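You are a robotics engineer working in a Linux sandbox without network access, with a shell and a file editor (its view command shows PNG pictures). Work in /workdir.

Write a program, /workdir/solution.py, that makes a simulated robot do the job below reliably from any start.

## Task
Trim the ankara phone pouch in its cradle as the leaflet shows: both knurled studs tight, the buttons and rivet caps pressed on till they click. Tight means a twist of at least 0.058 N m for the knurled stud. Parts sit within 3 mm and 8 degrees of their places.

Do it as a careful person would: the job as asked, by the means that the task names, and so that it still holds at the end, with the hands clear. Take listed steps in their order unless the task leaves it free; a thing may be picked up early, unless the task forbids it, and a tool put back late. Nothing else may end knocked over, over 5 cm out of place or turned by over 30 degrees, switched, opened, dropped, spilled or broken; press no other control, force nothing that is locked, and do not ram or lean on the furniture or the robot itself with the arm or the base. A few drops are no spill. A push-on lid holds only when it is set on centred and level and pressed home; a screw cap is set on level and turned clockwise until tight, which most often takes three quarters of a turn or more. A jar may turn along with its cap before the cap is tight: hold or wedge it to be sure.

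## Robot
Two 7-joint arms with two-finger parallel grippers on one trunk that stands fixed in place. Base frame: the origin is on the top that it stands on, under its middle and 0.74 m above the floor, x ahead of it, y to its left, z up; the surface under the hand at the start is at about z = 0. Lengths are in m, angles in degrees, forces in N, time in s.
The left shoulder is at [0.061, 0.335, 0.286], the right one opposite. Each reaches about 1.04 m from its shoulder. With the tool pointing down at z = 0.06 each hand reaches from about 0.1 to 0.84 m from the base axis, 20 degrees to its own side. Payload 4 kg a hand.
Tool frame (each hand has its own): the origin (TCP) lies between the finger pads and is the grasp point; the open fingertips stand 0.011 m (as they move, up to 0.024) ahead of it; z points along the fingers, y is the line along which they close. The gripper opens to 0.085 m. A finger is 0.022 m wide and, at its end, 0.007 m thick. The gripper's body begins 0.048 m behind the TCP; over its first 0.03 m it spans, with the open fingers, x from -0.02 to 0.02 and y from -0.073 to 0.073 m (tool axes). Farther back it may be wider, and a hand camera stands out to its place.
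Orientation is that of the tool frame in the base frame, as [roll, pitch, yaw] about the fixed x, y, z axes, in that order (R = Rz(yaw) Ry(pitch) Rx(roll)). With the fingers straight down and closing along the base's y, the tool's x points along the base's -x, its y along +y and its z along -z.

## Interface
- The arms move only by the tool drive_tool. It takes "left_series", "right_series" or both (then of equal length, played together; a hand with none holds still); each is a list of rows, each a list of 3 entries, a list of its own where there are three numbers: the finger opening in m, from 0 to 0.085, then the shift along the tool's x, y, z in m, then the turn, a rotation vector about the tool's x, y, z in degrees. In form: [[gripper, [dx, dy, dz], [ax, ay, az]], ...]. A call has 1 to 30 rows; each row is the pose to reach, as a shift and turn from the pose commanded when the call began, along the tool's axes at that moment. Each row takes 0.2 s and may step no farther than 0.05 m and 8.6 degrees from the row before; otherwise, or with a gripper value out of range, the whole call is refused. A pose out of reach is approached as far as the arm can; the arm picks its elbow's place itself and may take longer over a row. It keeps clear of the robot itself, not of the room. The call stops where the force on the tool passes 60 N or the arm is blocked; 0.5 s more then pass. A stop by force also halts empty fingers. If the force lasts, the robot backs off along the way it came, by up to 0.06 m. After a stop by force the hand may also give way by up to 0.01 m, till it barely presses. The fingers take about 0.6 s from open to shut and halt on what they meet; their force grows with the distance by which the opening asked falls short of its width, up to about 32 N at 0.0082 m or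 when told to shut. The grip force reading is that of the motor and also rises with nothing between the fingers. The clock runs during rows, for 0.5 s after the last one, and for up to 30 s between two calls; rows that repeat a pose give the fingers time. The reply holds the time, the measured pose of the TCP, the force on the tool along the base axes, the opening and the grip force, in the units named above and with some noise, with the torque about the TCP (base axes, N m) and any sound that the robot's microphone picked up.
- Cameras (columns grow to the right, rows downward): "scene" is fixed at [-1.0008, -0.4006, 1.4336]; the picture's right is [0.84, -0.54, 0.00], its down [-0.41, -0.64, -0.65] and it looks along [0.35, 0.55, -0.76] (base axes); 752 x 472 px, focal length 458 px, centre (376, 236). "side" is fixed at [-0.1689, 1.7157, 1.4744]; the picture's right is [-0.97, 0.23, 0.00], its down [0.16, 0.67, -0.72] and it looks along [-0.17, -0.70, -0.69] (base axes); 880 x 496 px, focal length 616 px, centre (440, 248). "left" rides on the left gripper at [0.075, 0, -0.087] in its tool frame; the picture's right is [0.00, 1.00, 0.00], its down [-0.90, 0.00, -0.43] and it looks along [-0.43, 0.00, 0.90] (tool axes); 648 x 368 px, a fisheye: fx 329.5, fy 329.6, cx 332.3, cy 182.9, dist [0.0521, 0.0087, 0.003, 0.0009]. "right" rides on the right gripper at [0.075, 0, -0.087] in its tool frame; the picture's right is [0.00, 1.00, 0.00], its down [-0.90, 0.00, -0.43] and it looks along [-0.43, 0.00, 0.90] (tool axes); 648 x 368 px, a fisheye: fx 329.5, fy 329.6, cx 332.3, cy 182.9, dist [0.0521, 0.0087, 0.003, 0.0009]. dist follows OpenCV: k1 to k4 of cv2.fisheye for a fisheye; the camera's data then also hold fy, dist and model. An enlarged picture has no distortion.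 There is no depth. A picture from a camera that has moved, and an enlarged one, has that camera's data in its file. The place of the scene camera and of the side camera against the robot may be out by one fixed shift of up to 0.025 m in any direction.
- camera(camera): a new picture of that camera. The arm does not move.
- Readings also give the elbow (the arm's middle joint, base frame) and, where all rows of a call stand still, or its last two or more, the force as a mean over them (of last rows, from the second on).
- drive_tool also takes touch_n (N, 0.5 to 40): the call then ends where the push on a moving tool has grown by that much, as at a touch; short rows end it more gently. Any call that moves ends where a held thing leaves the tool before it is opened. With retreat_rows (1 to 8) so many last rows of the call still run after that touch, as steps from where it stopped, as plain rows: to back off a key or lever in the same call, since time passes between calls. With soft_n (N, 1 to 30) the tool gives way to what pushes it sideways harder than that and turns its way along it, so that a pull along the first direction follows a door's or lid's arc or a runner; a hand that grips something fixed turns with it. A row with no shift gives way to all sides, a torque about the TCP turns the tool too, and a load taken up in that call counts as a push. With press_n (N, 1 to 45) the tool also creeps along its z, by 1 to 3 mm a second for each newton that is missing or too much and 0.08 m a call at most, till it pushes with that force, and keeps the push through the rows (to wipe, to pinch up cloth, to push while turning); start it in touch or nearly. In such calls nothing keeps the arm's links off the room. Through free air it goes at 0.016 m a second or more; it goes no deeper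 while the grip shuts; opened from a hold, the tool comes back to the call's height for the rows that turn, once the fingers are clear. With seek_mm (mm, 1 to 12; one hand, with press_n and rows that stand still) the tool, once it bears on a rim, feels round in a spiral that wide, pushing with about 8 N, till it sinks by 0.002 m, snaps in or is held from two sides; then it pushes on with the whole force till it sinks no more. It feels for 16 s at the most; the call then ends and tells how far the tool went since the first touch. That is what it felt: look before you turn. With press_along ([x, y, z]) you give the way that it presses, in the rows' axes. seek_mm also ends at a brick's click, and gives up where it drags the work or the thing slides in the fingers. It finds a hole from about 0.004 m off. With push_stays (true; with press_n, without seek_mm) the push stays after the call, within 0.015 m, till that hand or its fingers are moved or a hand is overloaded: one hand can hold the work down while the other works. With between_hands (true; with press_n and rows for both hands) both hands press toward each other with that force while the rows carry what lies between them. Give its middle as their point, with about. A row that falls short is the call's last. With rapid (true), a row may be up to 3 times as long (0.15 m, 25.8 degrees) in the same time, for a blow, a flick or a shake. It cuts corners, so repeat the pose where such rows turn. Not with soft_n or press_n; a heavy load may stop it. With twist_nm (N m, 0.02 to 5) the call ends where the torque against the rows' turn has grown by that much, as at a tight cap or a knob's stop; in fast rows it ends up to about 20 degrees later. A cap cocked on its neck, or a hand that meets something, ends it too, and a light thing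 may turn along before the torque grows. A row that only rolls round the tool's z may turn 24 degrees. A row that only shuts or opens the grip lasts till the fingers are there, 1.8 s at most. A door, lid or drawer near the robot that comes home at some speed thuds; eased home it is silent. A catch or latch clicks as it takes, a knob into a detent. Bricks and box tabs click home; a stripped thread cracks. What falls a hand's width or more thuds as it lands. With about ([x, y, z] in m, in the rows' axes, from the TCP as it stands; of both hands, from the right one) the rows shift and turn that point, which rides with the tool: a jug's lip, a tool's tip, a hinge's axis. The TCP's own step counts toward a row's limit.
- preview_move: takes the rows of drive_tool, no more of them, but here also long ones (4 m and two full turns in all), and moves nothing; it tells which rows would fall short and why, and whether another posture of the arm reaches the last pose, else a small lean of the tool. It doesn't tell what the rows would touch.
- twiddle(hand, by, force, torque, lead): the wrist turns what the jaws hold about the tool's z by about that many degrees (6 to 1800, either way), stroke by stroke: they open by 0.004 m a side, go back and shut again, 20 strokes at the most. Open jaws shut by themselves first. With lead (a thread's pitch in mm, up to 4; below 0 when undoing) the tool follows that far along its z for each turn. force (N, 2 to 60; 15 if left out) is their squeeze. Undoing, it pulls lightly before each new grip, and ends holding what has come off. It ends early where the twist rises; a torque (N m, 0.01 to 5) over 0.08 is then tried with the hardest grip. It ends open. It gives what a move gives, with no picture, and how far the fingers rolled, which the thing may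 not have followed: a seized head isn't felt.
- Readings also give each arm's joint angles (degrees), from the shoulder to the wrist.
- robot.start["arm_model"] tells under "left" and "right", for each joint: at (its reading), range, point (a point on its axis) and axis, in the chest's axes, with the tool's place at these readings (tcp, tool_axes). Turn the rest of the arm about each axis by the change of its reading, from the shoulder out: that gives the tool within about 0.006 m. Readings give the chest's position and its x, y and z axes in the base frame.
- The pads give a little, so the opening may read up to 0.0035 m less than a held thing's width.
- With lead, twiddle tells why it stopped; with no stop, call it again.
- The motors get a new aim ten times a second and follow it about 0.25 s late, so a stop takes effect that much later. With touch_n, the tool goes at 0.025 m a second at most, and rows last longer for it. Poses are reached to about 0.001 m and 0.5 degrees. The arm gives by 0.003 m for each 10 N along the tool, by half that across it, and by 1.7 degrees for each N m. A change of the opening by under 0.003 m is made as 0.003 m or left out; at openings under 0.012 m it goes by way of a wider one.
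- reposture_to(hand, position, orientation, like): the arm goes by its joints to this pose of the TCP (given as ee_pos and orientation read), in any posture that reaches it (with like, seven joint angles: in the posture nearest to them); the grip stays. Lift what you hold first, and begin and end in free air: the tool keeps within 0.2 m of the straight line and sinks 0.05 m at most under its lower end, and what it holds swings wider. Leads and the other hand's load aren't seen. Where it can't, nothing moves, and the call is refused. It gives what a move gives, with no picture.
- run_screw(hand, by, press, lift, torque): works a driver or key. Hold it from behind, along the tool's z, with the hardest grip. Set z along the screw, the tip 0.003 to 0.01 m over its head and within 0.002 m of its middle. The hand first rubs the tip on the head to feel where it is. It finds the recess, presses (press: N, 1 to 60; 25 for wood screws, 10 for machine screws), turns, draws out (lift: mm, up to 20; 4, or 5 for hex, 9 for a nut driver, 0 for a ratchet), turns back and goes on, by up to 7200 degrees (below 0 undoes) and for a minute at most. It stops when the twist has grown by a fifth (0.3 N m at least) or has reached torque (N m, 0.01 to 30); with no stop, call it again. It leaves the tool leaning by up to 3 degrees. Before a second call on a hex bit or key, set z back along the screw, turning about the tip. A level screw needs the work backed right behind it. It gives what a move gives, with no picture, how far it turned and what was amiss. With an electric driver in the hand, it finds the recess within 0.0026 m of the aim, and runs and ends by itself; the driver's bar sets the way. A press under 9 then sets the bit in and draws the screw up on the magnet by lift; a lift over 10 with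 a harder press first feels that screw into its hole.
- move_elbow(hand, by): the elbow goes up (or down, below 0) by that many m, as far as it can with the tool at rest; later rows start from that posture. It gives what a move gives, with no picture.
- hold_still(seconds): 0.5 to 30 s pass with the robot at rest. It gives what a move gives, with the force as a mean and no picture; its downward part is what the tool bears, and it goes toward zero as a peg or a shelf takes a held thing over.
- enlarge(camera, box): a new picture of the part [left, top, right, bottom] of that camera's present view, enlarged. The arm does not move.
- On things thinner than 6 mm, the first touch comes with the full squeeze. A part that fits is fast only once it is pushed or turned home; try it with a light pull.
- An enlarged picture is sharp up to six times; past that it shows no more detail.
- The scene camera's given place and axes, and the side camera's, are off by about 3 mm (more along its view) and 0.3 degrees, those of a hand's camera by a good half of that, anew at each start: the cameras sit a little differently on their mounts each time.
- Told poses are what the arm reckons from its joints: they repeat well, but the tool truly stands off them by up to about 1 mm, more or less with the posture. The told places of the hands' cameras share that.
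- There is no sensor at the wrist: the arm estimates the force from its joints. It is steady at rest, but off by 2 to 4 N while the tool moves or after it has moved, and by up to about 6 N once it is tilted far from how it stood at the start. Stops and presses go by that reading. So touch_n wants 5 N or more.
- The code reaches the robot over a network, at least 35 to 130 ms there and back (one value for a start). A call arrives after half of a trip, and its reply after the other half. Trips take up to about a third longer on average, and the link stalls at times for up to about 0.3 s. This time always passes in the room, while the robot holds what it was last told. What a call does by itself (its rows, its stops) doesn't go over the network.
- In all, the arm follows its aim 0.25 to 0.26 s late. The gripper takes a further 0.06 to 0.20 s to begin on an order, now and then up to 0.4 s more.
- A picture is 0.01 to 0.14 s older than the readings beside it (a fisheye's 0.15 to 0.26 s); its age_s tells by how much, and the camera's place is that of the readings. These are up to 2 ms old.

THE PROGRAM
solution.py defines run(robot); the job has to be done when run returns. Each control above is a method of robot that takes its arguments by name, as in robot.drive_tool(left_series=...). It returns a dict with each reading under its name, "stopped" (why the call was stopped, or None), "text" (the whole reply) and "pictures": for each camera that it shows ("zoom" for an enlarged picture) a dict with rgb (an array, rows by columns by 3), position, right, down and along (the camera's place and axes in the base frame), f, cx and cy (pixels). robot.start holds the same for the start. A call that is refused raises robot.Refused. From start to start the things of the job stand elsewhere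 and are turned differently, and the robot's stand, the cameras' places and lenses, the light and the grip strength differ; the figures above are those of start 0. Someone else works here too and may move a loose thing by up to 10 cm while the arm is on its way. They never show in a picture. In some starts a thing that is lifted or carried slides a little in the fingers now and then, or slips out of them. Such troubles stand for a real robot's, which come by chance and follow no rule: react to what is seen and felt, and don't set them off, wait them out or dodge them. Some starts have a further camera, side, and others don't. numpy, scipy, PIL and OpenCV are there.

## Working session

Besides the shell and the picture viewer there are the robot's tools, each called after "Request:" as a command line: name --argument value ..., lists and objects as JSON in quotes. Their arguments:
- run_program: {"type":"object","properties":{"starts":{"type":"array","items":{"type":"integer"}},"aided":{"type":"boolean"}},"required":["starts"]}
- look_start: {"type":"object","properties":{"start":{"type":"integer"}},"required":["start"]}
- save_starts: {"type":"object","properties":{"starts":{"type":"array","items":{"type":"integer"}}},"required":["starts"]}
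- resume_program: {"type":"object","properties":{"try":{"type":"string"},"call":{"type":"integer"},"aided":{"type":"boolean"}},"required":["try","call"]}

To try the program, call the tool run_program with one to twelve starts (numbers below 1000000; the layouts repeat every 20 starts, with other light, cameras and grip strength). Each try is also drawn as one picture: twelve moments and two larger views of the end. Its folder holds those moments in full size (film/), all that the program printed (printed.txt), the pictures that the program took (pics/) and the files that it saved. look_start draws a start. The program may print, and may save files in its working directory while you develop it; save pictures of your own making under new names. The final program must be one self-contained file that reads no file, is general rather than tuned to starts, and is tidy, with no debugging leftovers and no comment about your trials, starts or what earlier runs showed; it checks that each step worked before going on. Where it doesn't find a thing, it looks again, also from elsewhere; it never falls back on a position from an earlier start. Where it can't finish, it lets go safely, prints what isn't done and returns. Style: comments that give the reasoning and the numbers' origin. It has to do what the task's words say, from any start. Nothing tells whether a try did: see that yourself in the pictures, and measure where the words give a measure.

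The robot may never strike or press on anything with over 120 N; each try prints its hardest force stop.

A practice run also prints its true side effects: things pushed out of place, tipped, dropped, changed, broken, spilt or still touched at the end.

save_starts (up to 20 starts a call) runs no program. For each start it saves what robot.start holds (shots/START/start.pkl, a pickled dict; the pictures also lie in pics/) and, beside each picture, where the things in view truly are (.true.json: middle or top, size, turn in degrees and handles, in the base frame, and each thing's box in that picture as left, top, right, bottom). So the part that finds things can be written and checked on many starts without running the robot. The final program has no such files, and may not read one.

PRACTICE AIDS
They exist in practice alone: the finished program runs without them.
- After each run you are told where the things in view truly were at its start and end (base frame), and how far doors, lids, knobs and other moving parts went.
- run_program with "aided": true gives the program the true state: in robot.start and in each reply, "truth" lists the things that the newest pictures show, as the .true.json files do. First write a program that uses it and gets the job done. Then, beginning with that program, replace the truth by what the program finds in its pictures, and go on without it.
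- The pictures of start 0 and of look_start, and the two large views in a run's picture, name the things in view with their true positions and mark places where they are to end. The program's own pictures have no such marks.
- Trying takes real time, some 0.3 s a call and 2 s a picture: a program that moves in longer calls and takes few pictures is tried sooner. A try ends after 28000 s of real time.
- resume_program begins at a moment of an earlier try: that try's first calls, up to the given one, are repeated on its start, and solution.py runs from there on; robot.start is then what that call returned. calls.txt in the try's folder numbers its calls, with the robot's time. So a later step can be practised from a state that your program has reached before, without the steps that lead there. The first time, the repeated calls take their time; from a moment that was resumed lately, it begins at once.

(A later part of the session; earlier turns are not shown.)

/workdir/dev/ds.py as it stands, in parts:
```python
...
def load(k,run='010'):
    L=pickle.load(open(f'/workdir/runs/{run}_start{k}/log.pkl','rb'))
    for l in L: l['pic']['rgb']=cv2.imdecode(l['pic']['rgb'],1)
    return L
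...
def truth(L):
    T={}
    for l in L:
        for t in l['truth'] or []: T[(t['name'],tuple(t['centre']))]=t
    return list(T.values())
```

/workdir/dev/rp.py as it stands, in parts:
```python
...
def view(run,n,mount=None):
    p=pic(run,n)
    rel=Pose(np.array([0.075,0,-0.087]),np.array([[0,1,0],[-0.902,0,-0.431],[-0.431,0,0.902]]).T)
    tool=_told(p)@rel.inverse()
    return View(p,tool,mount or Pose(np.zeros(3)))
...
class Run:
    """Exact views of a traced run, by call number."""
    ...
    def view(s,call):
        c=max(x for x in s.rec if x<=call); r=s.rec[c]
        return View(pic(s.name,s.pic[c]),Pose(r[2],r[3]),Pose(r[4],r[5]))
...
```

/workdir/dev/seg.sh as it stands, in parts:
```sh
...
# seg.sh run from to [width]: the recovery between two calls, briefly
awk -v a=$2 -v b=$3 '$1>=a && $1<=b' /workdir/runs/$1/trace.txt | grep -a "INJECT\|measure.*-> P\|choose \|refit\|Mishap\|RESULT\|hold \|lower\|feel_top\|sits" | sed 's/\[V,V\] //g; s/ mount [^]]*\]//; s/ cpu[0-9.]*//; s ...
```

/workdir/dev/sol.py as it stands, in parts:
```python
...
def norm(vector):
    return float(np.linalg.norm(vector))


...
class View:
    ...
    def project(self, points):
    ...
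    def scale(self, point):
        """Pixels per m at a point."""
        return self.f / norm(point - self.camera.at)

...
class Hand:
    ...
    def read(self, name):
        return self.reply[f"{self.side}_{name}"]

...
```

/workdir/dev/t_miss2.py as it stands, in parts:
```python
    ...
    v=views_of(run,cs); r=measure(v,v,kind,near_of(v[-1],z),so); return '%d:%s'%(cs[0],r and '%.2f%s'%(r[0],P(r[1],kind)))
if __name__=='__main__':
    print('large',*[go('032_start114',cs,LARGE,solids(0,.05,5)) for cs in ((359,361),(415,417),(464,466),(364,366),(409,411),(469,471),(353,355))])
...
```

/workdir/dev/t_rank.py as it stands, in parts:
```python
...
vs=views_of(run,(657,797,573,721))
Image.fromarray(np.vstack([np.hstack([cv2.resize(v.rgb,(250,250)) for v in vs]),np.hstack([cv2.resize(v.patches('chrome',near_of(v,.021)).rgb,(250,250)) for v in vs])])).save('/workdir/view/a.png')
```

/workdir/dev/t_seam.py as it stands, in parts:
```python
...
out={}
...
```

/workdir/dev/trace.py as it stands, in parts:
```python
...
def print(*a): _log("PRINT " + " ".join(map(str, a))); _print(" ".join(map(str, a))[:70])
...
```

```bash
cd /workdir && f=runs/034_start34/trace.txt; awk '$1>=1160 && $1<=2300' $f | grep -a "INJECT\|measure\|choose \|refit\|Mishap\|RESULT\|hold \|lower\|lay_down\|loose rivet" | sed 's/\[V,V\] //g; s/ mount [^]]*\]//; s/ cpu[0-9.]*//; s/ q=.*//; s/  */ /g; s/\[35[0-9], 465, 21\] y[-0-9.]* t0//;s/\[40[0-9], 465, 21\] y[-0-9.]* t0//' | grep -av "measure.*None" | cut -c1-175 | head -70
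```

```text
1161 1447 hold L -> None at [351.8, 465.0, 17.0] gap 13.6 F 22 W [0.3, 0.6, 1.5] held [0.4, 0.0, 20.7]
1162 1447 refit L rivet P(351.8,465.0,17.0 y0.0 t0.0) 0.0025 -> P(352.0,465.1,17.0 y0.0 t0.0) TRUE [380, 463, 13] y-89.0 t0 
1164 1451 INJECT rivet at S(349.9,442.2,90.0 y-165 l0)
1164 1451 RESULT rivet34 again attempts 3 time 238 from 979
1198 1477 loose rivet (372,452) (376,467) (289,423) (511,71) (244,243) (264,101) TRUE [380, 463, 13] y-89.0 t0 [292, 418, 13] y-39.0 t180
1215 1503 measure rivet [371.9, 452.0, 21.0] -> [-0.0813,P(380.4,464.6,24.0 y89.4 t90.0)] TRUE [380, 463, 13] y-89.0 t0 [292, 418, 13] y-39.0 t180
1220 1511 measure rivet [289.4, 423.5, 21.0] -> [0.2617,P(292.2,418.7,17.4 y180.0 t180.0)] TRUE [380, 463, 13] y-89.0 t0 [292, 418, 13] y-39.0 t180
1221 1511 choose plans2100 -> Plan(42.6 left S(298.8,420.4,36.9 y-165 l-30) S(417.5,282.0,61.1 y-275 l60) a-6 BENCH)
1223 1519 refit L rivet P(292.2,418.7,17.4 y180.0 t180.0) 0.0045 -> P(291.8,417.6,17.4 y180.0 t180.0) TRUE [380, 463, 13] y-89.0 t0 [292, 418, 13] y-39.0 t180
1228 1526 hold L -> None at [291.7, 418.1, 17.4] gap 13.6 F 24 W [-1.0, 0.3, 1.8] held [4.6, 0.0, 23.1]
1229 1527 > lay_down L S(417.5,282.0,61.1 y-275 l60)
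1241 1552 measure rivet [415.7, 259.5, 24.0] -> [0.2109,P(415.4,258.8,16.0 y85.4 t90.0)] TRUE [380, 463, 13] y-89.0 t0 [415, 261, 16] y172.0 t85
1256 1560 choose plans2898 -> Plan(20.5 right S(415.1,254.5,36.9 y-275 l-30) S(417.4,120.2,61.1 y-85 l60) a-3 BENCH)
1259 1568 refit R rivet P(416.1,267.2,16.0 y-94.6 t90.0) 0.0045 -> P(415.1,264.1,16.0 y-94.6 t90.0) TRUE [380, 463, 13] y-89.0 t0 [415, 261, 16] y172.0 t85
1267 1577 hold R -> None at [415.5, 264.0, 16.0] gap 13.6 F 22 W [-0.3, 3.4, 2.2] held [2.1, -0.0, 21.5]
1268 1579 > lay_down R S(417.4,120.2,61.1 y-85 l60)
1281 1608 measure rivet [415.3, 140.2, 22.9] -> [0.01718,P(417.4,139.0,16.0 y105.9 t90.0)] TRUE [380, 463, 13] y-89.0 t0 [415, 141, 13] y-12.0 t0
1283 1616 choose plans3717 -> Plan(27.7 right S(416.3,143.0,36.3 y-74 l0) S(417.4,120.2,61.1 y-85 l60) a0 BENCH)
1285 1620 refit R rivet P(417.4,139.0,16.0 y105.9 t90.0) 0.0045 -> P(415.0,138.4,16.0 y105.9 t90.0) TRUE [380, 463, 13] y-89.0 t0 [415, 141, 13] y-12.0 t0
1292 1628 hold R -> None at [415.0, 138.4, 16.0] gap 13.9 F 25 W [-0.9, 2.3, 0.5] held [-0.6, -0.0, 18.0]
1293 1630 > lay_down R S(417.4,120.2,61.1 y-85 l60)
1304 1653 measure rivet [416.5, 135.6, 22.2] -> [-0.09126,P(417.4,145.4,24.0 y91.4 t90.0)] TRUE [380, 463, 13] y-89.0 t0 [416, 145, 13] y-23.0 t0
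1321 1685 measure rivet [263.9, 101.0, 21.0] -> [-0.1455,P(266.7,120.5,34.0 y-121.3 t90.0)] TRUE [380, 463, 13] y-89.0 t0 [416, 145, 13] y-23.0 t0
1321 1685 !! fit Trouble: no loose rivet cap is to be seen
1321 1685 PRINT Mishap: no loose rivet cap is to be seen
1349 1721 loose rivet (411,137) (377,466) (375,449) (411,154) (516,65) (243,244) (351,467) TRUE [380, 463, 13] y-89.0 t0 [416, 145, 13] y-23.0 t0
1366 1750 measure rivet [411.1, 137.3, 21.0] -> [0.06127,P(414.8,149.1,16.0 y-118.2 t90.0)] TRUE [380, 463, 13] y-89.0 t0 [416, 145, 13] y-23.0 t0
1367 1750 choose plans3045 -> Plan(29.0 left S(412.8,145.4,36.3 y-298 l0) S(415.7,282.9,61.1 y-275 l60) a0 BENCH)
1369 1756 refit L rivet P(414.8,149.1,16.0 y-118.2 t90.0) 0.0045 -> P(416.4,148.0,16.0 y-118.2 t90.0) TRUE [380, 463, 13] y-89.0 t0 [416, 145, 13] y-23.0 t0
1375 1764 hold L -> None at [417.0, 147.7, 16.0] gap 13.9 F 28 W [-0.5, 0.4, 0.2] held [-0.4, -0.0, 17.6]
1376 1765 > lay_down L S(415.7,282.9,61.1 y-275 l60)
1386 1783 measure rivet [413.7, 267.9, 22.4] -> [-0.01571,P(412.8,278.8,17.0 y0.0 t0.0)] TRUE [380, 463, 13] y-89.0 t0 [416, 280, 13] y-24.0 t180
1391 1796 measure rivet [376.6, 465.8, 21.0] -> [0.01754,P(381.0,467.0,16.0 y-124.0 t90.0)] TRUE [380, 463, 13] y-89.0 t0 [416, 280, 13] y-24.0 t180
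1393 1805 choose plans924 -> Plan(34.8 right S(372.6,454.6,35.3 y-124 l45) S(419.2,83.0,70.0 y-115 l-30) a6 BENCH)
1395 1813 refit R rivet P(381.0,467.0,16.0 y-124.0 t90.0) 0.0045 -> P(381.8,467.8,16.0 y-124.0 t90.0) TRUE [380, 463, 13] y-89.0 t0 [416, 280, 13] y-24.0 t180
1402 1821 hold R -> None at [381.4, 468.0, 16.0] gap 13.6 F 24 W [0.4, 3.8, 2.0] held [-5.6, -0.0, 22.0]
1403 1823 > lay_down R S(419.2,83.0,70.0 y-115 l-30)
1414 1849 measure rivet [414.4, 69.4, 20.3] -> [0.3143,P(415.5,81.1,17.4 y180.0 t180.0)] TRUE [417, 80, 13] y33.0 t180 [416, 280, 13] y-24.0 t180
1416 1860 choose plans13146 -> Plan(40.9 right S(418.8,86.9,36.9 y-120 l-30) S(415.8,121.1,61.1 y-85 l60) a-6 BENCH)
1418 1864 refit R rivet P(415.5,81.1,17.4 y180.0 t180.0) 0.0045 -> P(416.6,79.4,17.4 y180.0 t180.0) TRUE [417, 80, 13] y33.0 t180 [416, 280, 13] y-24.0 t180
1423 1871 hold R -> None at [416.5, 79.5, 17.4] gap 13.3 F 21 W [-0.9, -0.6, 0.4] held [5.3, 0.0, 22.8]
1424 1872 > lay_down R S(415.8,121.1,61.1 y-85 l60)
1435 1898 measure rivet [413.5, 144.0, 24.9] -> [0.08268,P(412.3,147.6,16.0 y-86.2 t90.0)] TRUE [414, 143, 16] y-5.0 t85 [416, 280, 13] y-24.0 t180
1438 1898 choose plans3843 -> Plan(21.0 left S(412.1,151.0,37.0 y-86 l-20) S(415.7,282.9,61.1 y-275 l60) a0 BENCH)
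1441 1911 refit L rivet P(412.9,139.2,16.0 y93.8 t90.0) 0.0045 -> P(414.8,140.1,16.0 y93.8 t90.0) TRUE [414, 143, 16] y-5.0 t85 [416, 280, 13] y-24.0 t180
1447 1919 hold L -> None at [415.3, 140.2, 16.0] gap 13.6 F 21 W [-1.6, 0.1, 0.7] held [-0.4, -0.0, 21.3]
1448 1920 > lay_down L S(415.7,282.9,61.1 y-275 l60)
1459 1942 measure rivet [414.0, 264.8, 23.5] -> [0.3494,P(410.6,267.4,9.0 y0.0 t0.0)] TRUE [412, 266, 13] y101.0 t0 [416, 280, 13] y-25.0 t180
1461 1952 choose plans8340 -> Plan(0.0 right S(410.6,267.4,34.7 y-135 l0) S(335.8,259.9,56.7 y-135 l0) a0)
1463 1957 refit R rivet P(410.6,267.4,9.0 y0.0 t0.0) 0.0045 -> P(411.8,265.3,9.0 y0.0 t0.0) TRUE [412, 266, 13] y101.0 t0 [416, 280, 13] y-25.0 t180
1467 1961 PRINT Mishap: the fingers met something beside the rivet cap
1501 1989 loose rivet (244,244) (265,101) (339,103) (514,71) (415,283) (246,187) (351,469) (406,469) TRUE [412, 266, 13] y101.0 t0 [416, 280, 13] y-24.0 t180
1523 2032 measure rivet [265.5, 101.0, 21.0] -> [-0.1133,P(269.7,103.4,17.7 y180.0 t76.3)] TRUE [412, 266, 13] y101.0 t0 [416, 280, 13] y-24.0 t180
1528 2043 measure rivet [339.0, 102.5, 21.0] -> [-0.1318,P(331.0,105.5,16.0 y-10.8 t90.0)] TRUE [412, 266, 13] y101.0 t0 [416, 280, 13] y-24.0 t180
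1533 2054 measure rivet [514.5, 71.0, 21.0] -> [-0.1106,P(501.0,68.8,40.4 y1.3 t62.7)] TRUE [412, 266, 13] y101.0 t0 [416, 280, 13] y-24.0 t180
1538 2066 measure rivet [415.5, 282.5, 21.0] -> [-0.008326,P(415.5,279.7,17.8 y135.4 t121.6)] TRUE [412, 266, 13] y101.0 t0 [416, 280, 13] y-24.0 t180
1554 2093 choose plans1533 -> Plan(31.2 left S(407.7,287.8,37.0 y-226 l20) S(420.3,259.8,72.4 y-185 l-15) a0 BENCH)
1556 2101 refit L rivet P(415.5,279.7,18.2 y135.4 t121.6) 0.0045 -> P(417.1,277.7,18.2 y135.4 t121.6) TRUE [412, 266, 13] y101.0 t0 [416, 280, 13] y-24.0 t180
1559 2105 PRINT Mishap: the fingers met something beside the rivet cap
1593 2133 loose rivet (264,103) (513,68) (244,244) (106,347) (339,103) (498,487) (348,470) (405,469) TRUE [412, 265, 13] y101.0 t0 [416, 280, 13] y-24.0 t180
1610 2163 measure rivet [263.9, 102.6, 21.0] -> [-0.1268,P(266.3,114.1,14.6 y-87.7 t112.4)] TRUE [412, 265, 13] y101.0 t0 [416, 280, 13] y-24.0 t180
1615 2174 measure rivet [512.9, 68.1, 21.0] -> [-0.1173,P(527.8,68.0,7.0 y91.9 t90.0)] TRUE [412, 265, 13] y101.0 t0 [416, 280, 13] y-24.0 t180
1654 2212 measure rivet [338.9, 102.6, 21.0] -> [-0.09897,P(337.3,104.7,21.5 y86.2 t68.6)] TRUE [412, 265, 13] y101.0 t0 [416, 280, 13] y-24.0 t180
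1673 2260 choose plans651 -> Plan(69.5 right S(337.6,102.7,43.3 y-82 l0) S(415.9,121.0,61.1 y-85 l60) a-6 BENCH)
1675 2264 refit R rivet P(337.3,104.7,21.5 y86.2 t68.6) 0.0045 -> P(339.2,100.3,21.5 y86.2 t68.6) TRUE [412, 265, 13] y101.0 t0 [416, 280, 13] y-24.0 t180
1680 2270 PRINT Mishap: the fingers met something beside the rivet cap
1709 2294 loose rivet (412,284) (501,482) (516,64) (243,242) (339,100) (265,103) (408,269) (247,184) (351,467) (405,467) TRUE [412, 266, 13] y101.0 t0 [416, 280, 13] y-24.0 t1
1726 2323 measure rivet [412.2, 284.1, 21.0] -> [-0.1124,P(412.5,262.3,16.0 y59.1 t90.0)] TRUE [412, 266, 13] y101.0 t0 [416, 280, 13] y-24.0 t180
1731 2336 measure rivet [500.7, 482.1, 21.0] -> [-0.09897,P(486.2,492.9,52.0 y0.9 t72.9)] TRUE [412, 266, 13] y101.0 t0 [416, 280, 13] y-24.0 t180
1769 2416 choose plans840 -> Plan(25.7 left S(486.7,492.9,73.2 y-178 l10) S(417.3,281.2,61.1 y-275 l60) a0 BENCH)
```

```bash
cd /workdir && f=runs/034_start52/trace.txt; awk '$1>=1370' $f | grep -a "INJECT\|measure\|choose \|refit\|Mishap\|RESULT\|hold \|lower\|lay_down\|loose rivet\|push\|press_n\|feel_top\|sits\|locate" | sed 's/\[V,V\] //g; s/ mount [^]]*\]//; s/ cpu[0-9.]*//; s/ q=.*//; s/  */ /g; s/\[35[0-9], 415, 21\] y[-0-9.]* t0//;s/\[40[0-9], 415, 21\] y[-0-9.]* t0//' | cut -c1-175 | head -70
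```

```text
1372 1669 hold L -> None at [407.4, 415.2, 17.0] gap 13.6 F 20 W [1.8, -0.7, 0.4] held [0.3, -0.0, 20.6]
1373 1669 refit L rivet P(407.4,415.2,17.0 y-0.0 t0.0) 0.0025 -> P(407.9,415.4,17.0 y-0.0 t0.0) TRUE  [342, 289, 13] y-93.0 t0
1375 1671 INJECT rivet at S(406.5,415.9,72.6 y-165 l0)
1375 1671 RESULT rivet34 again attempts 1 time 81 from 1305
1388 1682 locate False P(303.1,150.2,27.3 y-90.2 t0.0) 
1388 1682 locate False P(303.1,150.2,27.3 y-90.2 t0.0) 
1388 1682 locate True P(302.2,147.9,27.7 y-90.2 t0.0) 462/557
1409 1698 loose rivet (337,281) (338,298) (245,134) (506,-46) (260,56) (403,416) TRUE  [342, 289, 13] y-93.0 t0
1413 1708 locate True P(302.7,148.7,27.5 y-90.2 t0.0) 1140/1287
1414 1708 sits R rivet34 -> False TRUE  [342, 289, 13] y-93.0 t0
1421 1718 locate True P(303.2,150.1,27.2 y-90.2 t0.0) 1334/1459
1421 1718 measure rivet [336.9, 206.5, 35.7] -> None TRUE  [342, 289, 13] y-93.0 t0
1426 1724 measure rivet [336.7, 281.4, 21.0] -> [-0.06842,P(344.2,287.7,16.0 y88.8 t90.0)] TRUE  [342, 289, 13] y-93.0 t0
1431 1734 measure rivet [245.2, 134.4, 21.0] -> None TRUE  [342, 289, 13] y-93.0 t0
1437 1749 measure rivet [506.2, -45.6, 21.0] -> [-0.1162,P(519.7,-47.8,13.0 y103.9 t97.2)] TRUE  [342, 289, 13] y-93.0 t0
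1443 1763 measure rivet [260.2, 56.4, 21.0] -> None TRUE  [342, 289, 13] y-93.0 t0
1448 1773 measure rivet [402.7, 416.4, 21.0] -> [0.2442,P(407.8,416.3,17.0 y0.0 t0.0)] TRUE  [342, 289, 13] y-93.0 t0
1449 1773 choose plans6000 -> Plan(0.0 left S(407.8,416.3,41.5 y-165 l0) S(337.4,208.0,55.5 y-165 l0) a0)
1451 1780 refit L rivet P(407.8,416.3,17.0 y0.0 t0.0) 0.0045 -> P(407.3,415.3,17.0 y0.0 t0.0) TRUE  [342, 289, 13] y-93.0 t0
1454 1784 hold L -> None at [407.4, 414.8, 17.0] gap 13.6 F 20 W [1.5, 0.8, 2.0] held [0.2, -0.0, 19.8]
1455 1784 refit L rivet P(407.4,414.8,17.0 y-0.0 t0.0) 0.0025 -> P(407.5,414.8,17.0 y-0.0 t0.0) TRUE  [342, 289, 13] y-93.0 t0
1457 1790 hold L -> None at [336.8, 207.6, 41.7] gap 13.6 F 21 W [2.1, 0.6, 1.3] held [0.2, -0.0, 19.8]
1458 1790 locate True P(303.0,149.1,27.3 y-90.2 t0.0) 338/380
1463 1794 hold L -> None at [337.4, 206.9, 32.2] gap 13.6 F 20 W [1.6, 0.3, 1.0] held [0.2, -0.0, 19.8]
1463 1794 lower L rivet34 [337.2, 206.9, 31.3] -> True TRUE [337, 207, 37] y-92.0 t0 [342, 289, 13] y-93.0 t0
1468 1799 locate True P(302.9,149.0,27.1 y-90.2 t0.0) 1142/1250
1469 1799 sits L rivet34 -> True TRUE [337, 207, 37] y-92.0 t0 [342, 289, 13] y-93.0 t0
1474 1806 feel_top L rivet34 -> 0.903 TRUE [337, 207, 37] y-92.0 t0 [342, 289, 13] y-93.0 t0
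1475 1808 drive_tool {'press_n': 25, 'press_along': [0.0, 0.0, 1.0000000000000002]} z=[0.3373, 0.2062, 0.0631] F=[-2.0, -0.4, 23.8] heard=snap rolled=None stop=None
1477 1810 RESULT rivet34 ok attempts 1 time 139 from 1375
1477 1810 !! fit Trouble: no loose rivet cap is to be seen
1477 1810 PRINT Mishap: no loose rivet cap is to be seen
1490 1822 locate False P(302.9,149.0,27.1 y-90.2 t0.0) 
1490 1822 locate False P(302.9,149.0,27.1 y-90.2 t0.0) 
1490 1822 locate True P(302.6,148.3,27.6 y-90.3 t0.0) 498/539
1511 1838 loose rivet (337,282) (340,298) (246,135) (505,-45) (244,195) (456,-162) TRUE [337, 207, 35] y-92.0 t0 [342, 289, 13] y-93.0 t0
1515 1848 locate True P(302.9,148.6,27.5 y-90.3 t0.0) 865/991
1516 1848 sits R rivet-34 -> False TRUE [337, 207, 35] y-92.0 t0 [342, 289, 13] y-93.0 t0
1523 1857 locate True P(303.4,150.6,27.4 y-90.3 t0.0) 1210/1310
1523 1857 measure rivet [269.3, 206.8, 35.7] -> None TRUE [337, 207, 35] y-92.0 t0 [342, 289, 13] y-93.0 t0
1528 1864 measure rivet [337.1, 281.8, 21.0] -> [-0.09806,P(343.8,291.1,24.0 y94.8 t90.0)] TRUE [337, 207, 35] y-92.0 t0 [342, 289, 13] y-93.0 t0
1533 1872 measure rivet [245.6, 134.8, 21.0] -> None TRUE [337, 207, 35] y-92.0 t0 [342, 289, 13] y-93.0 t0
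1539 1888 measure rivet [505.1, -45.2, 21.0] -> [-0.149,P(519.5,-47.7,15.1 y103.6 t97.9)] TRUE [337, 207, 35] y-92.0 t0 [342, 289, 13] y-93.0 t0
1545 1902 measure rivet [244.1, 194.8, 21.0] -> None TRUE [337, 207, 35] y-92.0 t0 [342, 289, 13] y-93.0 t0
1551 1919 measure rivet [455.6, -162.2, 21.0] -> None TRUE [337, 207, 35] y-92.0 t0 [342, 289, 13] y-93.0 t0
1551 1919 !! fit Trouble: no loose rivet cap is to be seen
1551 1919 PRINT Mishap: no loose rivet cap is to be seen
1577 1944 locate False P(303.4,150.6,27.4 y-90.3 t0.0) 
1577 1944 locate False P(303.4,150.6,27.4 y-90.3 t0.0) 
1577 1944 locate True P(302.4,147.7,27.8 y-90.3 t0.0) 445/516
1593 1958 loose rivet (340,281) (341,298) (263,68) (245,127) (511,-50) (263,251) (353,418) TRUE [337, 207, 35] y-92.0 t0 [342, 289, 13] y-93.0 t0
1597 1968 locate True P(303.1,148.8,27.6 y-90.2 t0.0) 785/886
1598 1968 sits R rivet-34 -> False TRUE [337, 207, 35] y-92.0 t0 [342, 289, 13] y-93.0 t0
1605 1980 locate True P(301.7,150.4,27.1 y-90.3 t0.0) 1154/1239
1605 1980 measure rivet [269.3, 207.0, 35.8] -> None TRUE [337, 207, 35] y-92.0 t0 [342, 289, 13] y-93.0 t0
1610 1986 measure rivet [339.9, 281.2, 21.0] -> [-0.07304,P(343.3,292.9,16.0 y-146.7 t90.0)] TRUE [337, 207, 35] y-92.0 t0 [342, 289, 13] y-93.0 t0
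1616 1997 locate False P(301.7,150.4,27.1 y-90.3 t0.0) 
1616 1997 measure rivet [263.4, 68.2, 21.0] -> None TRUE [337, 207, 35] y-92.0 t0 [342, 289, 13] y-93.0 t0
1621 2005 measure rivet [245.4, 126.7, 21.0] -> None TRUE [337, 207, 35] y-92.0 t0 [342, 289, 13] y-93.0 t0
1627 2023 measure rivet [510.9, -50.3, 21.0] -> [-0.1133,P(516.3,-41.9,4.8 y0.8 t64.0)] TRUE [337, 207, 35] y-92.0 t0 [342, 289, 13] y-93.0 t0
1633 2039 measure rivet [263.4, 251.2, 21.0] -> None TRUE [337, 207, 35] y-92.0 t0 [342, 289, 13] y-93.0 t0
1638 2052 measure rivet [353.4, 417.7, 21.0] -> None TRUE [337, 207, 35] y-92.0 t0 [342, 289, 13] y-93.0 t0
1640 2063 choose plans2016 -> Plan(30.0 right S(339.8,290.6,36.3 y-147 l0) S(414.0,209.9,73.2 y-145 l0) a0 BENCH)
1642 2068 refit R rivet P(343.3,292.9,16.0 y-146.7 t90.0) 0.0045 -> P(346.6,290.9,16.0 y-146.7 t90.0) TRUE [337, 207, 35] y-92.0 t0 [342, 289, 13] y-93.0 t0
1651 2078 hold R -> None at [346.8, 290.7, 16.0] gap 13.6 F 19 W [1.3, -2.2, 0.8] held [-0.9, -0.0, 19.5]
1652 2080 > lay_down R S(414.0,209.9,73.2 y-145 l0)
1664 2104 measure rivet [413.1, 209.7, 17.0] -> [0.2446,P(411.7,211.2,9.0 y0.0 t0.0)] TRUE [337, 207, 35] y-92.0 t0 [413, 210, 13] y-92.0 t0
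1666 2114 choose plans9800 -> Plan(0.0 right S(411.7,211.2,34.7 y-135 l0) S(268.0,208.6,56.7 y-135 l0) a0)
1668 2118 refit R rivet P(411.7,211.2,9.0 y0.0 t0.0) 0.0045 -> P(412.7,209.0,9.0 y0.0 t0.0) TRUE [337, 207, 35] y-92.0 t0 [413, 210, 13] y-92.0 t0
1674 2126 hold R -> None at [413.0, 208.6, 9.0] gap 14.1 F 20 W [2.0, -1.2, 2.6] held [0.5, 0.0, 20.6]
```

```bash
cd /workdir && f=runs/034_start52/trace.txt; awk '$1>=1674' $f | grep -a "INJECT\|measure\|choose \|refit\|Mishap\|RESULT\|hold \|lower\|lay_down\|loose rivet\|push\|press_n\|feel_top\|sits\|stop=" | sed 's/\[V,V\] //g; s/ mount [^]]*\]//; s/ cpu[0-9.]*//; s/ q=.*//; s/  */ /g; s/\[33[0-9], 207, 35\] y[-0-9.]* t0//' | cut -c1-165 | head -44
```

```text
1674 2126 hold R -> None at [413.0, 208.6, 9.0] gap 14.1 F 20 W [2.0, -1.2, 2.6] held [0.5, 0.0, 20.6]
1675 2126 refit R rivet P(413.0,208.6,9.0 y0.0 t0.0) 0.0025 -> P(412.8,208.8,9.0 y0.0 t0.0) TRUE  [413, 209, 13] y-92.0 t0
1677 2130 INJECT rivet at S(268.0,208.6,90.0 y-135 l0)
1711 2158 loose rivet (277,211) (278,195) (281,226) (245,133) (506,-47) (244,195) TRUE  [278, 209, 35] y-100.0 t0
1716 2167 sits R rivet-34 -> False TRUE  [278, 209, 35] y-100.0 t0
1723 2177 measure rivet [269.9, 207.8, 36.1] -> [0.1118,P(278.6,205.5,34.0 y91.5 t90.0)] TRUE  [278, 209, 35] y-100.0 t0
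1725 2185 choose plans2835 -> Plan(58.2 right S(278.5,209.7,54.3 y-89 l0) S(416.8,68.8,61.1 y-85 l60) a0 BENCH)
1727 2190 refit R rivet P(278.6,205.5,34.0 y91.5 t90.0) 0.0045 -> P(278.5,203.9,34.0 y91.5 t90.0) TRUE  [278, 209, 35] y-100.0 t0
1732 2201 hold R -> None at [276.8, 203.9, 34.0] gap 16.7 F 22 W [-0.5, 0.5, 2.8] held [-0.8, -0.0, 21.9]
1733 2202 > lay_down R S(416.8,68.8,61.1 y-85 l60)
1744 2226 measure rivet [414.4, 86.1, 19.5] -> None TRUE [335, 207, 37] y-90.0 t6 [293, 208, 42] y-98.0 t6
1750 2233 measure rivet [281.5, 226.5, 21.0] -> [-0.01387,P(292.1,203.2,38.0 y76.2 t90.0)] TRUE [335, 207, 37] y-90.0 t6 [293, 208, 42] y-98.0 t6
1755 2242 measure rivet [245.5, 133.5, 21.0] -> None TRUE [335, 207, 37] y-90.0 t6 [293, 208, 42] y-98.0 t6
1761 2256 measure rivet [506.5, -46.5, 21.0] -> [-0.1162,P(520.5,-47.7,12.0 y108.3 t97.1)] TRUE [335, 207, 37] y-90.0 t6 [293, 208, 42] y-98.0 t6
1767 2271 measure rivet [244.0, 195.0, 21.0] -> None TRUE [335, 207, 37] y-90.0 t6 [293, 208, 42] y-98.0 t6
1767 2271 !! fit Trouble: no loose rivet cap is to be seen
1767 2271 PRINT Mishap: no loose rivet cap is to be seen
1809 2315 loose rivet (291,219) (293,192) (284,206) (300,206) (510,-49) (245,123) (408,417) TRUE [335, 207, 37] y-90.0 t6 [293, 208, 42] y-98.0 t6
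1814 2325 PRINT Mishap: the pouch's print is not recognised
1841 2350 loose rivet (292,216) (293,190) (295,232) (245,126) (248,241) (509,-47) (244,195) (353,418) TRUE [335, 207, 37] y-90.0 t6 [293, 208, 42] y-98.0 t6
1847 2359 sits R rivet-34 -> False TRUE [335, 207, 37] y-90.0 t6 [293, 208, 42] y-98.0 t6
1854 2370 measure rivet [268.3, 202.3, 39.1] -> [0.1937,P(290.8,214.9,38.0 y-85.8 t90.0)] TRUE [335, 207, 37] y-90.0 t6 [293, 208, 42] y-98.0 t6
1855 2370 choose plans3066 -> Plan(24.1 left S(291.5,205.6,58.9 y-266 l-30) S(415.4,238.1,61.1 y-275 l60) a-6 BENCH)
1857 2378 refit L rivet P(290.8,214.9,38.0 y-85.8 t90.0) 0.0045 -> P(291.1,215.7,38.0 y-85.8 t90.0) TRUE [335, 207, 37] y-90.0 t6 [293, 208, 42] y-98.0 t6
1861 2383 PRINT Mishap: the fingers met something beside the rivet cap
1895 2413 loose rivet (295,228) (295,212) (296,186) (245,131) (506,-45) (308,219) (248,242) (266,56) TRUE [335, 207, 37] y-90.0 t6 [293, 208, 42] y-98.0 t6
1900 2422 PRINT Mishap: the pouch's print is not recognised
1942 2456 loose rivet (292,214) (293,193) (299,227) (511,-49) (245,121) (359,128) (355,418) (409,418) TRUE [335, 207, 37] y-90.0 t6 [293, 208, 42] y-98.0 t6
1947 2465 PRINT Mishap: the pouch's print is not recognised
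1974 2490 loose rivet (292,215) (293,190) (295,232) (245,125) (508,-47) (248,241) (242,194) (353,418) (407,418) TRUE [335, 207, 37] y-90.0 t6 [293, 208, 42] y-98.0 t
1979 2500 PRINT Mishap: the pouch's print is not recognised
1979 2500 RESULT rivet-34 FAILED attempts 6 time 370 from 1677 TRUE [335, 207, 37] y-90.0 t6 [293, 208, 42] y-98.0 t6
```

```bash
cd /workdir; cat > dev/capset.py <<'E'
"""Collects every inspection of a kind in traced aided runs, with the truth."""
import sys,re,glob,pickle,os; sys.path.insert(0,'/workdir/dev')
import numpy as np, rp, pn
key=sys.argv[1]; out=[]
for d in sorted(glob.glob('/workdir/runs/0[123]*_start*')):
    if not os.path.exists(d+'/views.pkl') or not os.path.exists(d+'/trace.txt'): continue
    name=os.path.basename(d)
    if int(name[:3])<19: continue
    L=open(d+'/trace.txt',errors='ignore').read().splitlines()
    if not any('TRUE' in l for l in L): continue
    try: R=rp.Run(name)
    except Exception as e: print(name,e); continue
    a=None; pouch=None; done=[]; cur=None
    for l in L:
        m=re.match(r'\s*(\d+)\s+(\d+)\s+(.*)',l)
        if not m: continue
        n,s=int(m[1]),m[3]
        if s.startswith('locate True'): pouch=[float(x) for x in re.search(r'P\(([-\d.]+),([-\d.]+),([-\d.]+) y([-\d.]+)',s).groups()]
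        if s.startswith('> fit'): cur=s.split()[2]
        if s.startswith('> inspect '+key): a=n; near=np.array(eval(re.search(r'\[.*?\]',s)[0]))/1e3
        elif s.startswith('measure') and key in s and a is not None:
            cs=[c for c in sorted(R.rec) if a<c<=n][:2]; a=None
            T=[(np.array(eval(x))/1e3,float(y),float(t)) for x,y,t in re.findall(r'(\[\d+, -?\d+, -?\d+\]) y([-\d.]+) t(\d+)',s.split('TRUE')[-1])]
            if len(cs)==2: out.append(dict(run=name,calls=cs,near=near,truth=T,pouch=pouch,step=cur))
pickle.dump(out,open(f'/workdir/dev/set_{key}.pkl','wb'))
import collections
C=collections.Counter()
for e in out:
    t=[t for t in e['truth'] if np.linalg.norm((t[0]-e['near'])[:2])<.025]
    C[(round(t[0][0][2]*1e3),round(t[0][2]/15)*15) if t else None]+=1
print(len(out),sorted(C.items(),key=str))
E
python3 dev/capset.py rivet
```

```text
0 []
```

```bash
cd /workdir && sed -i 's/sorted(R.rec) if a<c<=n\]\[:2\]; a=None/sorted(R.rec) if a<c<=n][:2]; a=None/' dev/capset.py; ls runs | tr '\n' ' ' | cut -c1-2500; echo; grep -a -m3 "inspect rivet" runs/034_start52/trace.txt | cut -c1-200; ls runs/034_start52 | head -20
```

```text
002_start0 003_start0 004_start0 005_start0 006_start0 007_start0 008_start0 009_start0 010_start1 010_start10 010_start11 010_start15 010_start3 010_start4 010_start7 010_start9 011_start1 012_start0 012_start11 012_start12 012_start14 012_start19 012_start2 012_start3 012_start4 012_start5 012_start6 012_start7 012_start8 013_start1 013_start2 013_start4 013_start7 013_start8 013_start9 014_start15 014_start4 015_start0 015_start1 015_start11 015_start12 015_start18 015_start2 015_start3 015_start4 015_start5 015_start6 015_start7 015_start8 016_start8 017_start1 017_start11 018_start10 018_start13 018_start14 018_start16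 018_start17 018_start19 018_start3 018_start6 018_start8 018_start9 019_start21 019_start24 019_start27 019_start30 019_start33 019_start35 020_start0 021_start24 021_start27 021_start30 021_start33 022_start22 022_start24 022_start25 022_start28 023_start40 023_start41 023_start42 023_start43 023_start44 023_start45 024_start46 024_start47 024_start48 024_start49 024_start50 024_start51 024_start55 024_start64 026_start22 026_start25 026_start28 026_start31 027_start23 027_start26 027_start29 027_start31 028_start22 028_start23 028_start26 028_start29 029_start23 029_start32 029_start38 030_start100 030_start101 030_start102 030_start103 030_start104 030_start105 030_start106 030_start107 030_start108 030_start109 031_start103 032_start110 032_start111 032_start112 032_start113 032_start114 032_start115 032_start116 032_start117 032_start118 032_start119 033_start111 033_start114 034_start20 034_start34 034_start36 034_start37 034_start39 034_start52 

calls.txt
film
film.png
pics
printed.txt
solution.py
state.pkl
state2.pkl
trace.txt
views.pkl
```

```bash
cd /workdir && grep -a -m2 -A8 "> inspect" runs/034_start52/trace.txt | cut -c1-120 | head; grep -a "inspect" runs/034_start52/trace.txt | tail -3 | cut -c1-150; python3 - <<'E'
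import sys; sys.path.insert(0,'/workdir/dev')
import rp
R=rp.Run('034_start52'); print(len(R.rec), sorted(R.rec)[-20:])
E
```

```text
  46    60  > inspect  strap [360.0, -15.5, 21.0]
  51    66   measure [V,V] [V,V] strap [360.0, -15.5, 21.0]  -> [0.6975,P(362.5,-15.3,17.0 y-89.9 t0.0)]  TRUE [362, -24
  51    66  inspect  -> [0.6975,P(362.5,-15.3,17.0 y-89.9 t0.0)]
  51    66  draw_out  strap P(362.5,-15.3,17.0 y-89.9 t0.0) -> None  TRUE [362, -24, 19] y-90.0 t0 [362, -119, 19] y-90.
  52    66  choose  plans20 -> Plan(0.0 right S(362.5,-12.3,41.3 y-90 l0) S(337.5,105.1,51.3 y-90 l0) a0)
  52    66  > grip  Plan(0.0 right S(362.5,-12.3,41.3 y-90 l0) S(337.5,105.1,51.3 y-90 l0) a0) strap P(362.5,-15.3,17.0 
  54    71   refit  R strap P(362.5,-15.3,17.0 y-89.9 t0.0) 0.0045 -> P(362.7,-15.4,17.0 y-89.8 t0.0)  TRUE [362, -24, 1
  57    75   hold R -> None at [362.8, -15.4, 17.0] mount [-2.1, 0.7, 3.0] gap 20.0 F 14 W [1.2, -1.1, 2.7] held [-3.2, 
  58    75   refit  R strap P(362.8,-15.4,17.0 y-89.8 t0.0) 0.0025 -> P(362.5,-15.3,17.0 y-89.8 t0.0)  TRUE [362, -24, 1
--
1761  2256  > inspect  rivet [244.0, 195.0, 21.0]
1847  2359  > inspect  rivet [268.3, 202.3, 39.1]
1854  2370  inspect  -> [0.1937,P(290.8,214.9,38.0 y-85.8 t90.0)]
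808 [1972, 1973, 1974, 1978, 1979, 1983, 1984, 1985, 1988, 1989, 1990, 1993, 1994, 1995, 1999, 2000, 2001, 2004, 2005, 2006]
```

```bash
cd /workdir && sed -i "s/n,s=int(m\[1\]),m\[3\]/n,s=int(m[1]),' '.join(m[3].split())/" dev/capset.py && python3 dev/capset.py rivet
```

```text
348 [((13, 0), 70), ((13, 180), 18), ((16, 90), 19), ((21, 0), 28), ((24, 0), 1), ((35, 0), 6), ((35, 180), 1), ((42, 0), 1), (None, 204)]
```

```bash
cd /workdir && cat > dev/capview.py <<'E'
import sys,pickle; sys.path.insert(0,'/workdir/dev')
import numpy as np, cv2, rp
from sol import *
S=pickle.load(open('/workdir/dev/set_rivet.pkl','rb')); _R={}
def run(n):
    if n not in _R: _R[n]=rp.Run(n)
    return _R[n]
def true_of(e):
    t=sorted([t for t in e['truth'] if norm((t[0]-e['near'])[:2])<.025],key=lambda t:norm((t[0]-e['near'])[:2])); return t[0] if t else None
def views(e): return [run(e['run']).view(c) for c in e['calls']]
def crop(v,p,r=.014,n=130):
    c=v.project(p); s=r*v.scale(p)*2/n
    return cv2.warpAffine(v.rgb,np.array([[s,0,c[0]-s*n/2],[0,s,c[1]-s*n/2]]),(n,n),flags=cv2.WARP_INVERSE_MAP|cv2.INTER_LINEAR)
def sheet(tiles,cols):
    tiles=list(tiles)+[np.zeros_like(tiles[0])]*(-len(tiles)%cols)
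    cv2.imwrite('/workdir/view/a.png',np.vstack([np.hstack(tiles[i:i+cols]) for i in range(0,len(tiles),cols)])[...,::-1])
if __name__=='__main__':
    tiles=[]
    for want,k in (((13,0),20),((13,180),5),((16,90),10),((35,0),5)):
        idx=[i for i,e in enumerate(S) if (t:=true_of(e)) and (round(t[0][2]*1e3),round(t[2]/15)*15)==want]
        for i in np.array(idx)[np.linspace(0,len(idx)-1,k).astype(int)]:
            im=np.hstack([crop(v,true_of(S[i])[0]) for v in views(S[i])]); cv2.putText(im,'%d t%d'%(i,want[1]),(2,12),0,.4,(255,255,0),1); tiles.append(im)
    sheet(tiles,5)
E
python3 dev/capview.py
```

```text
(no output)
```

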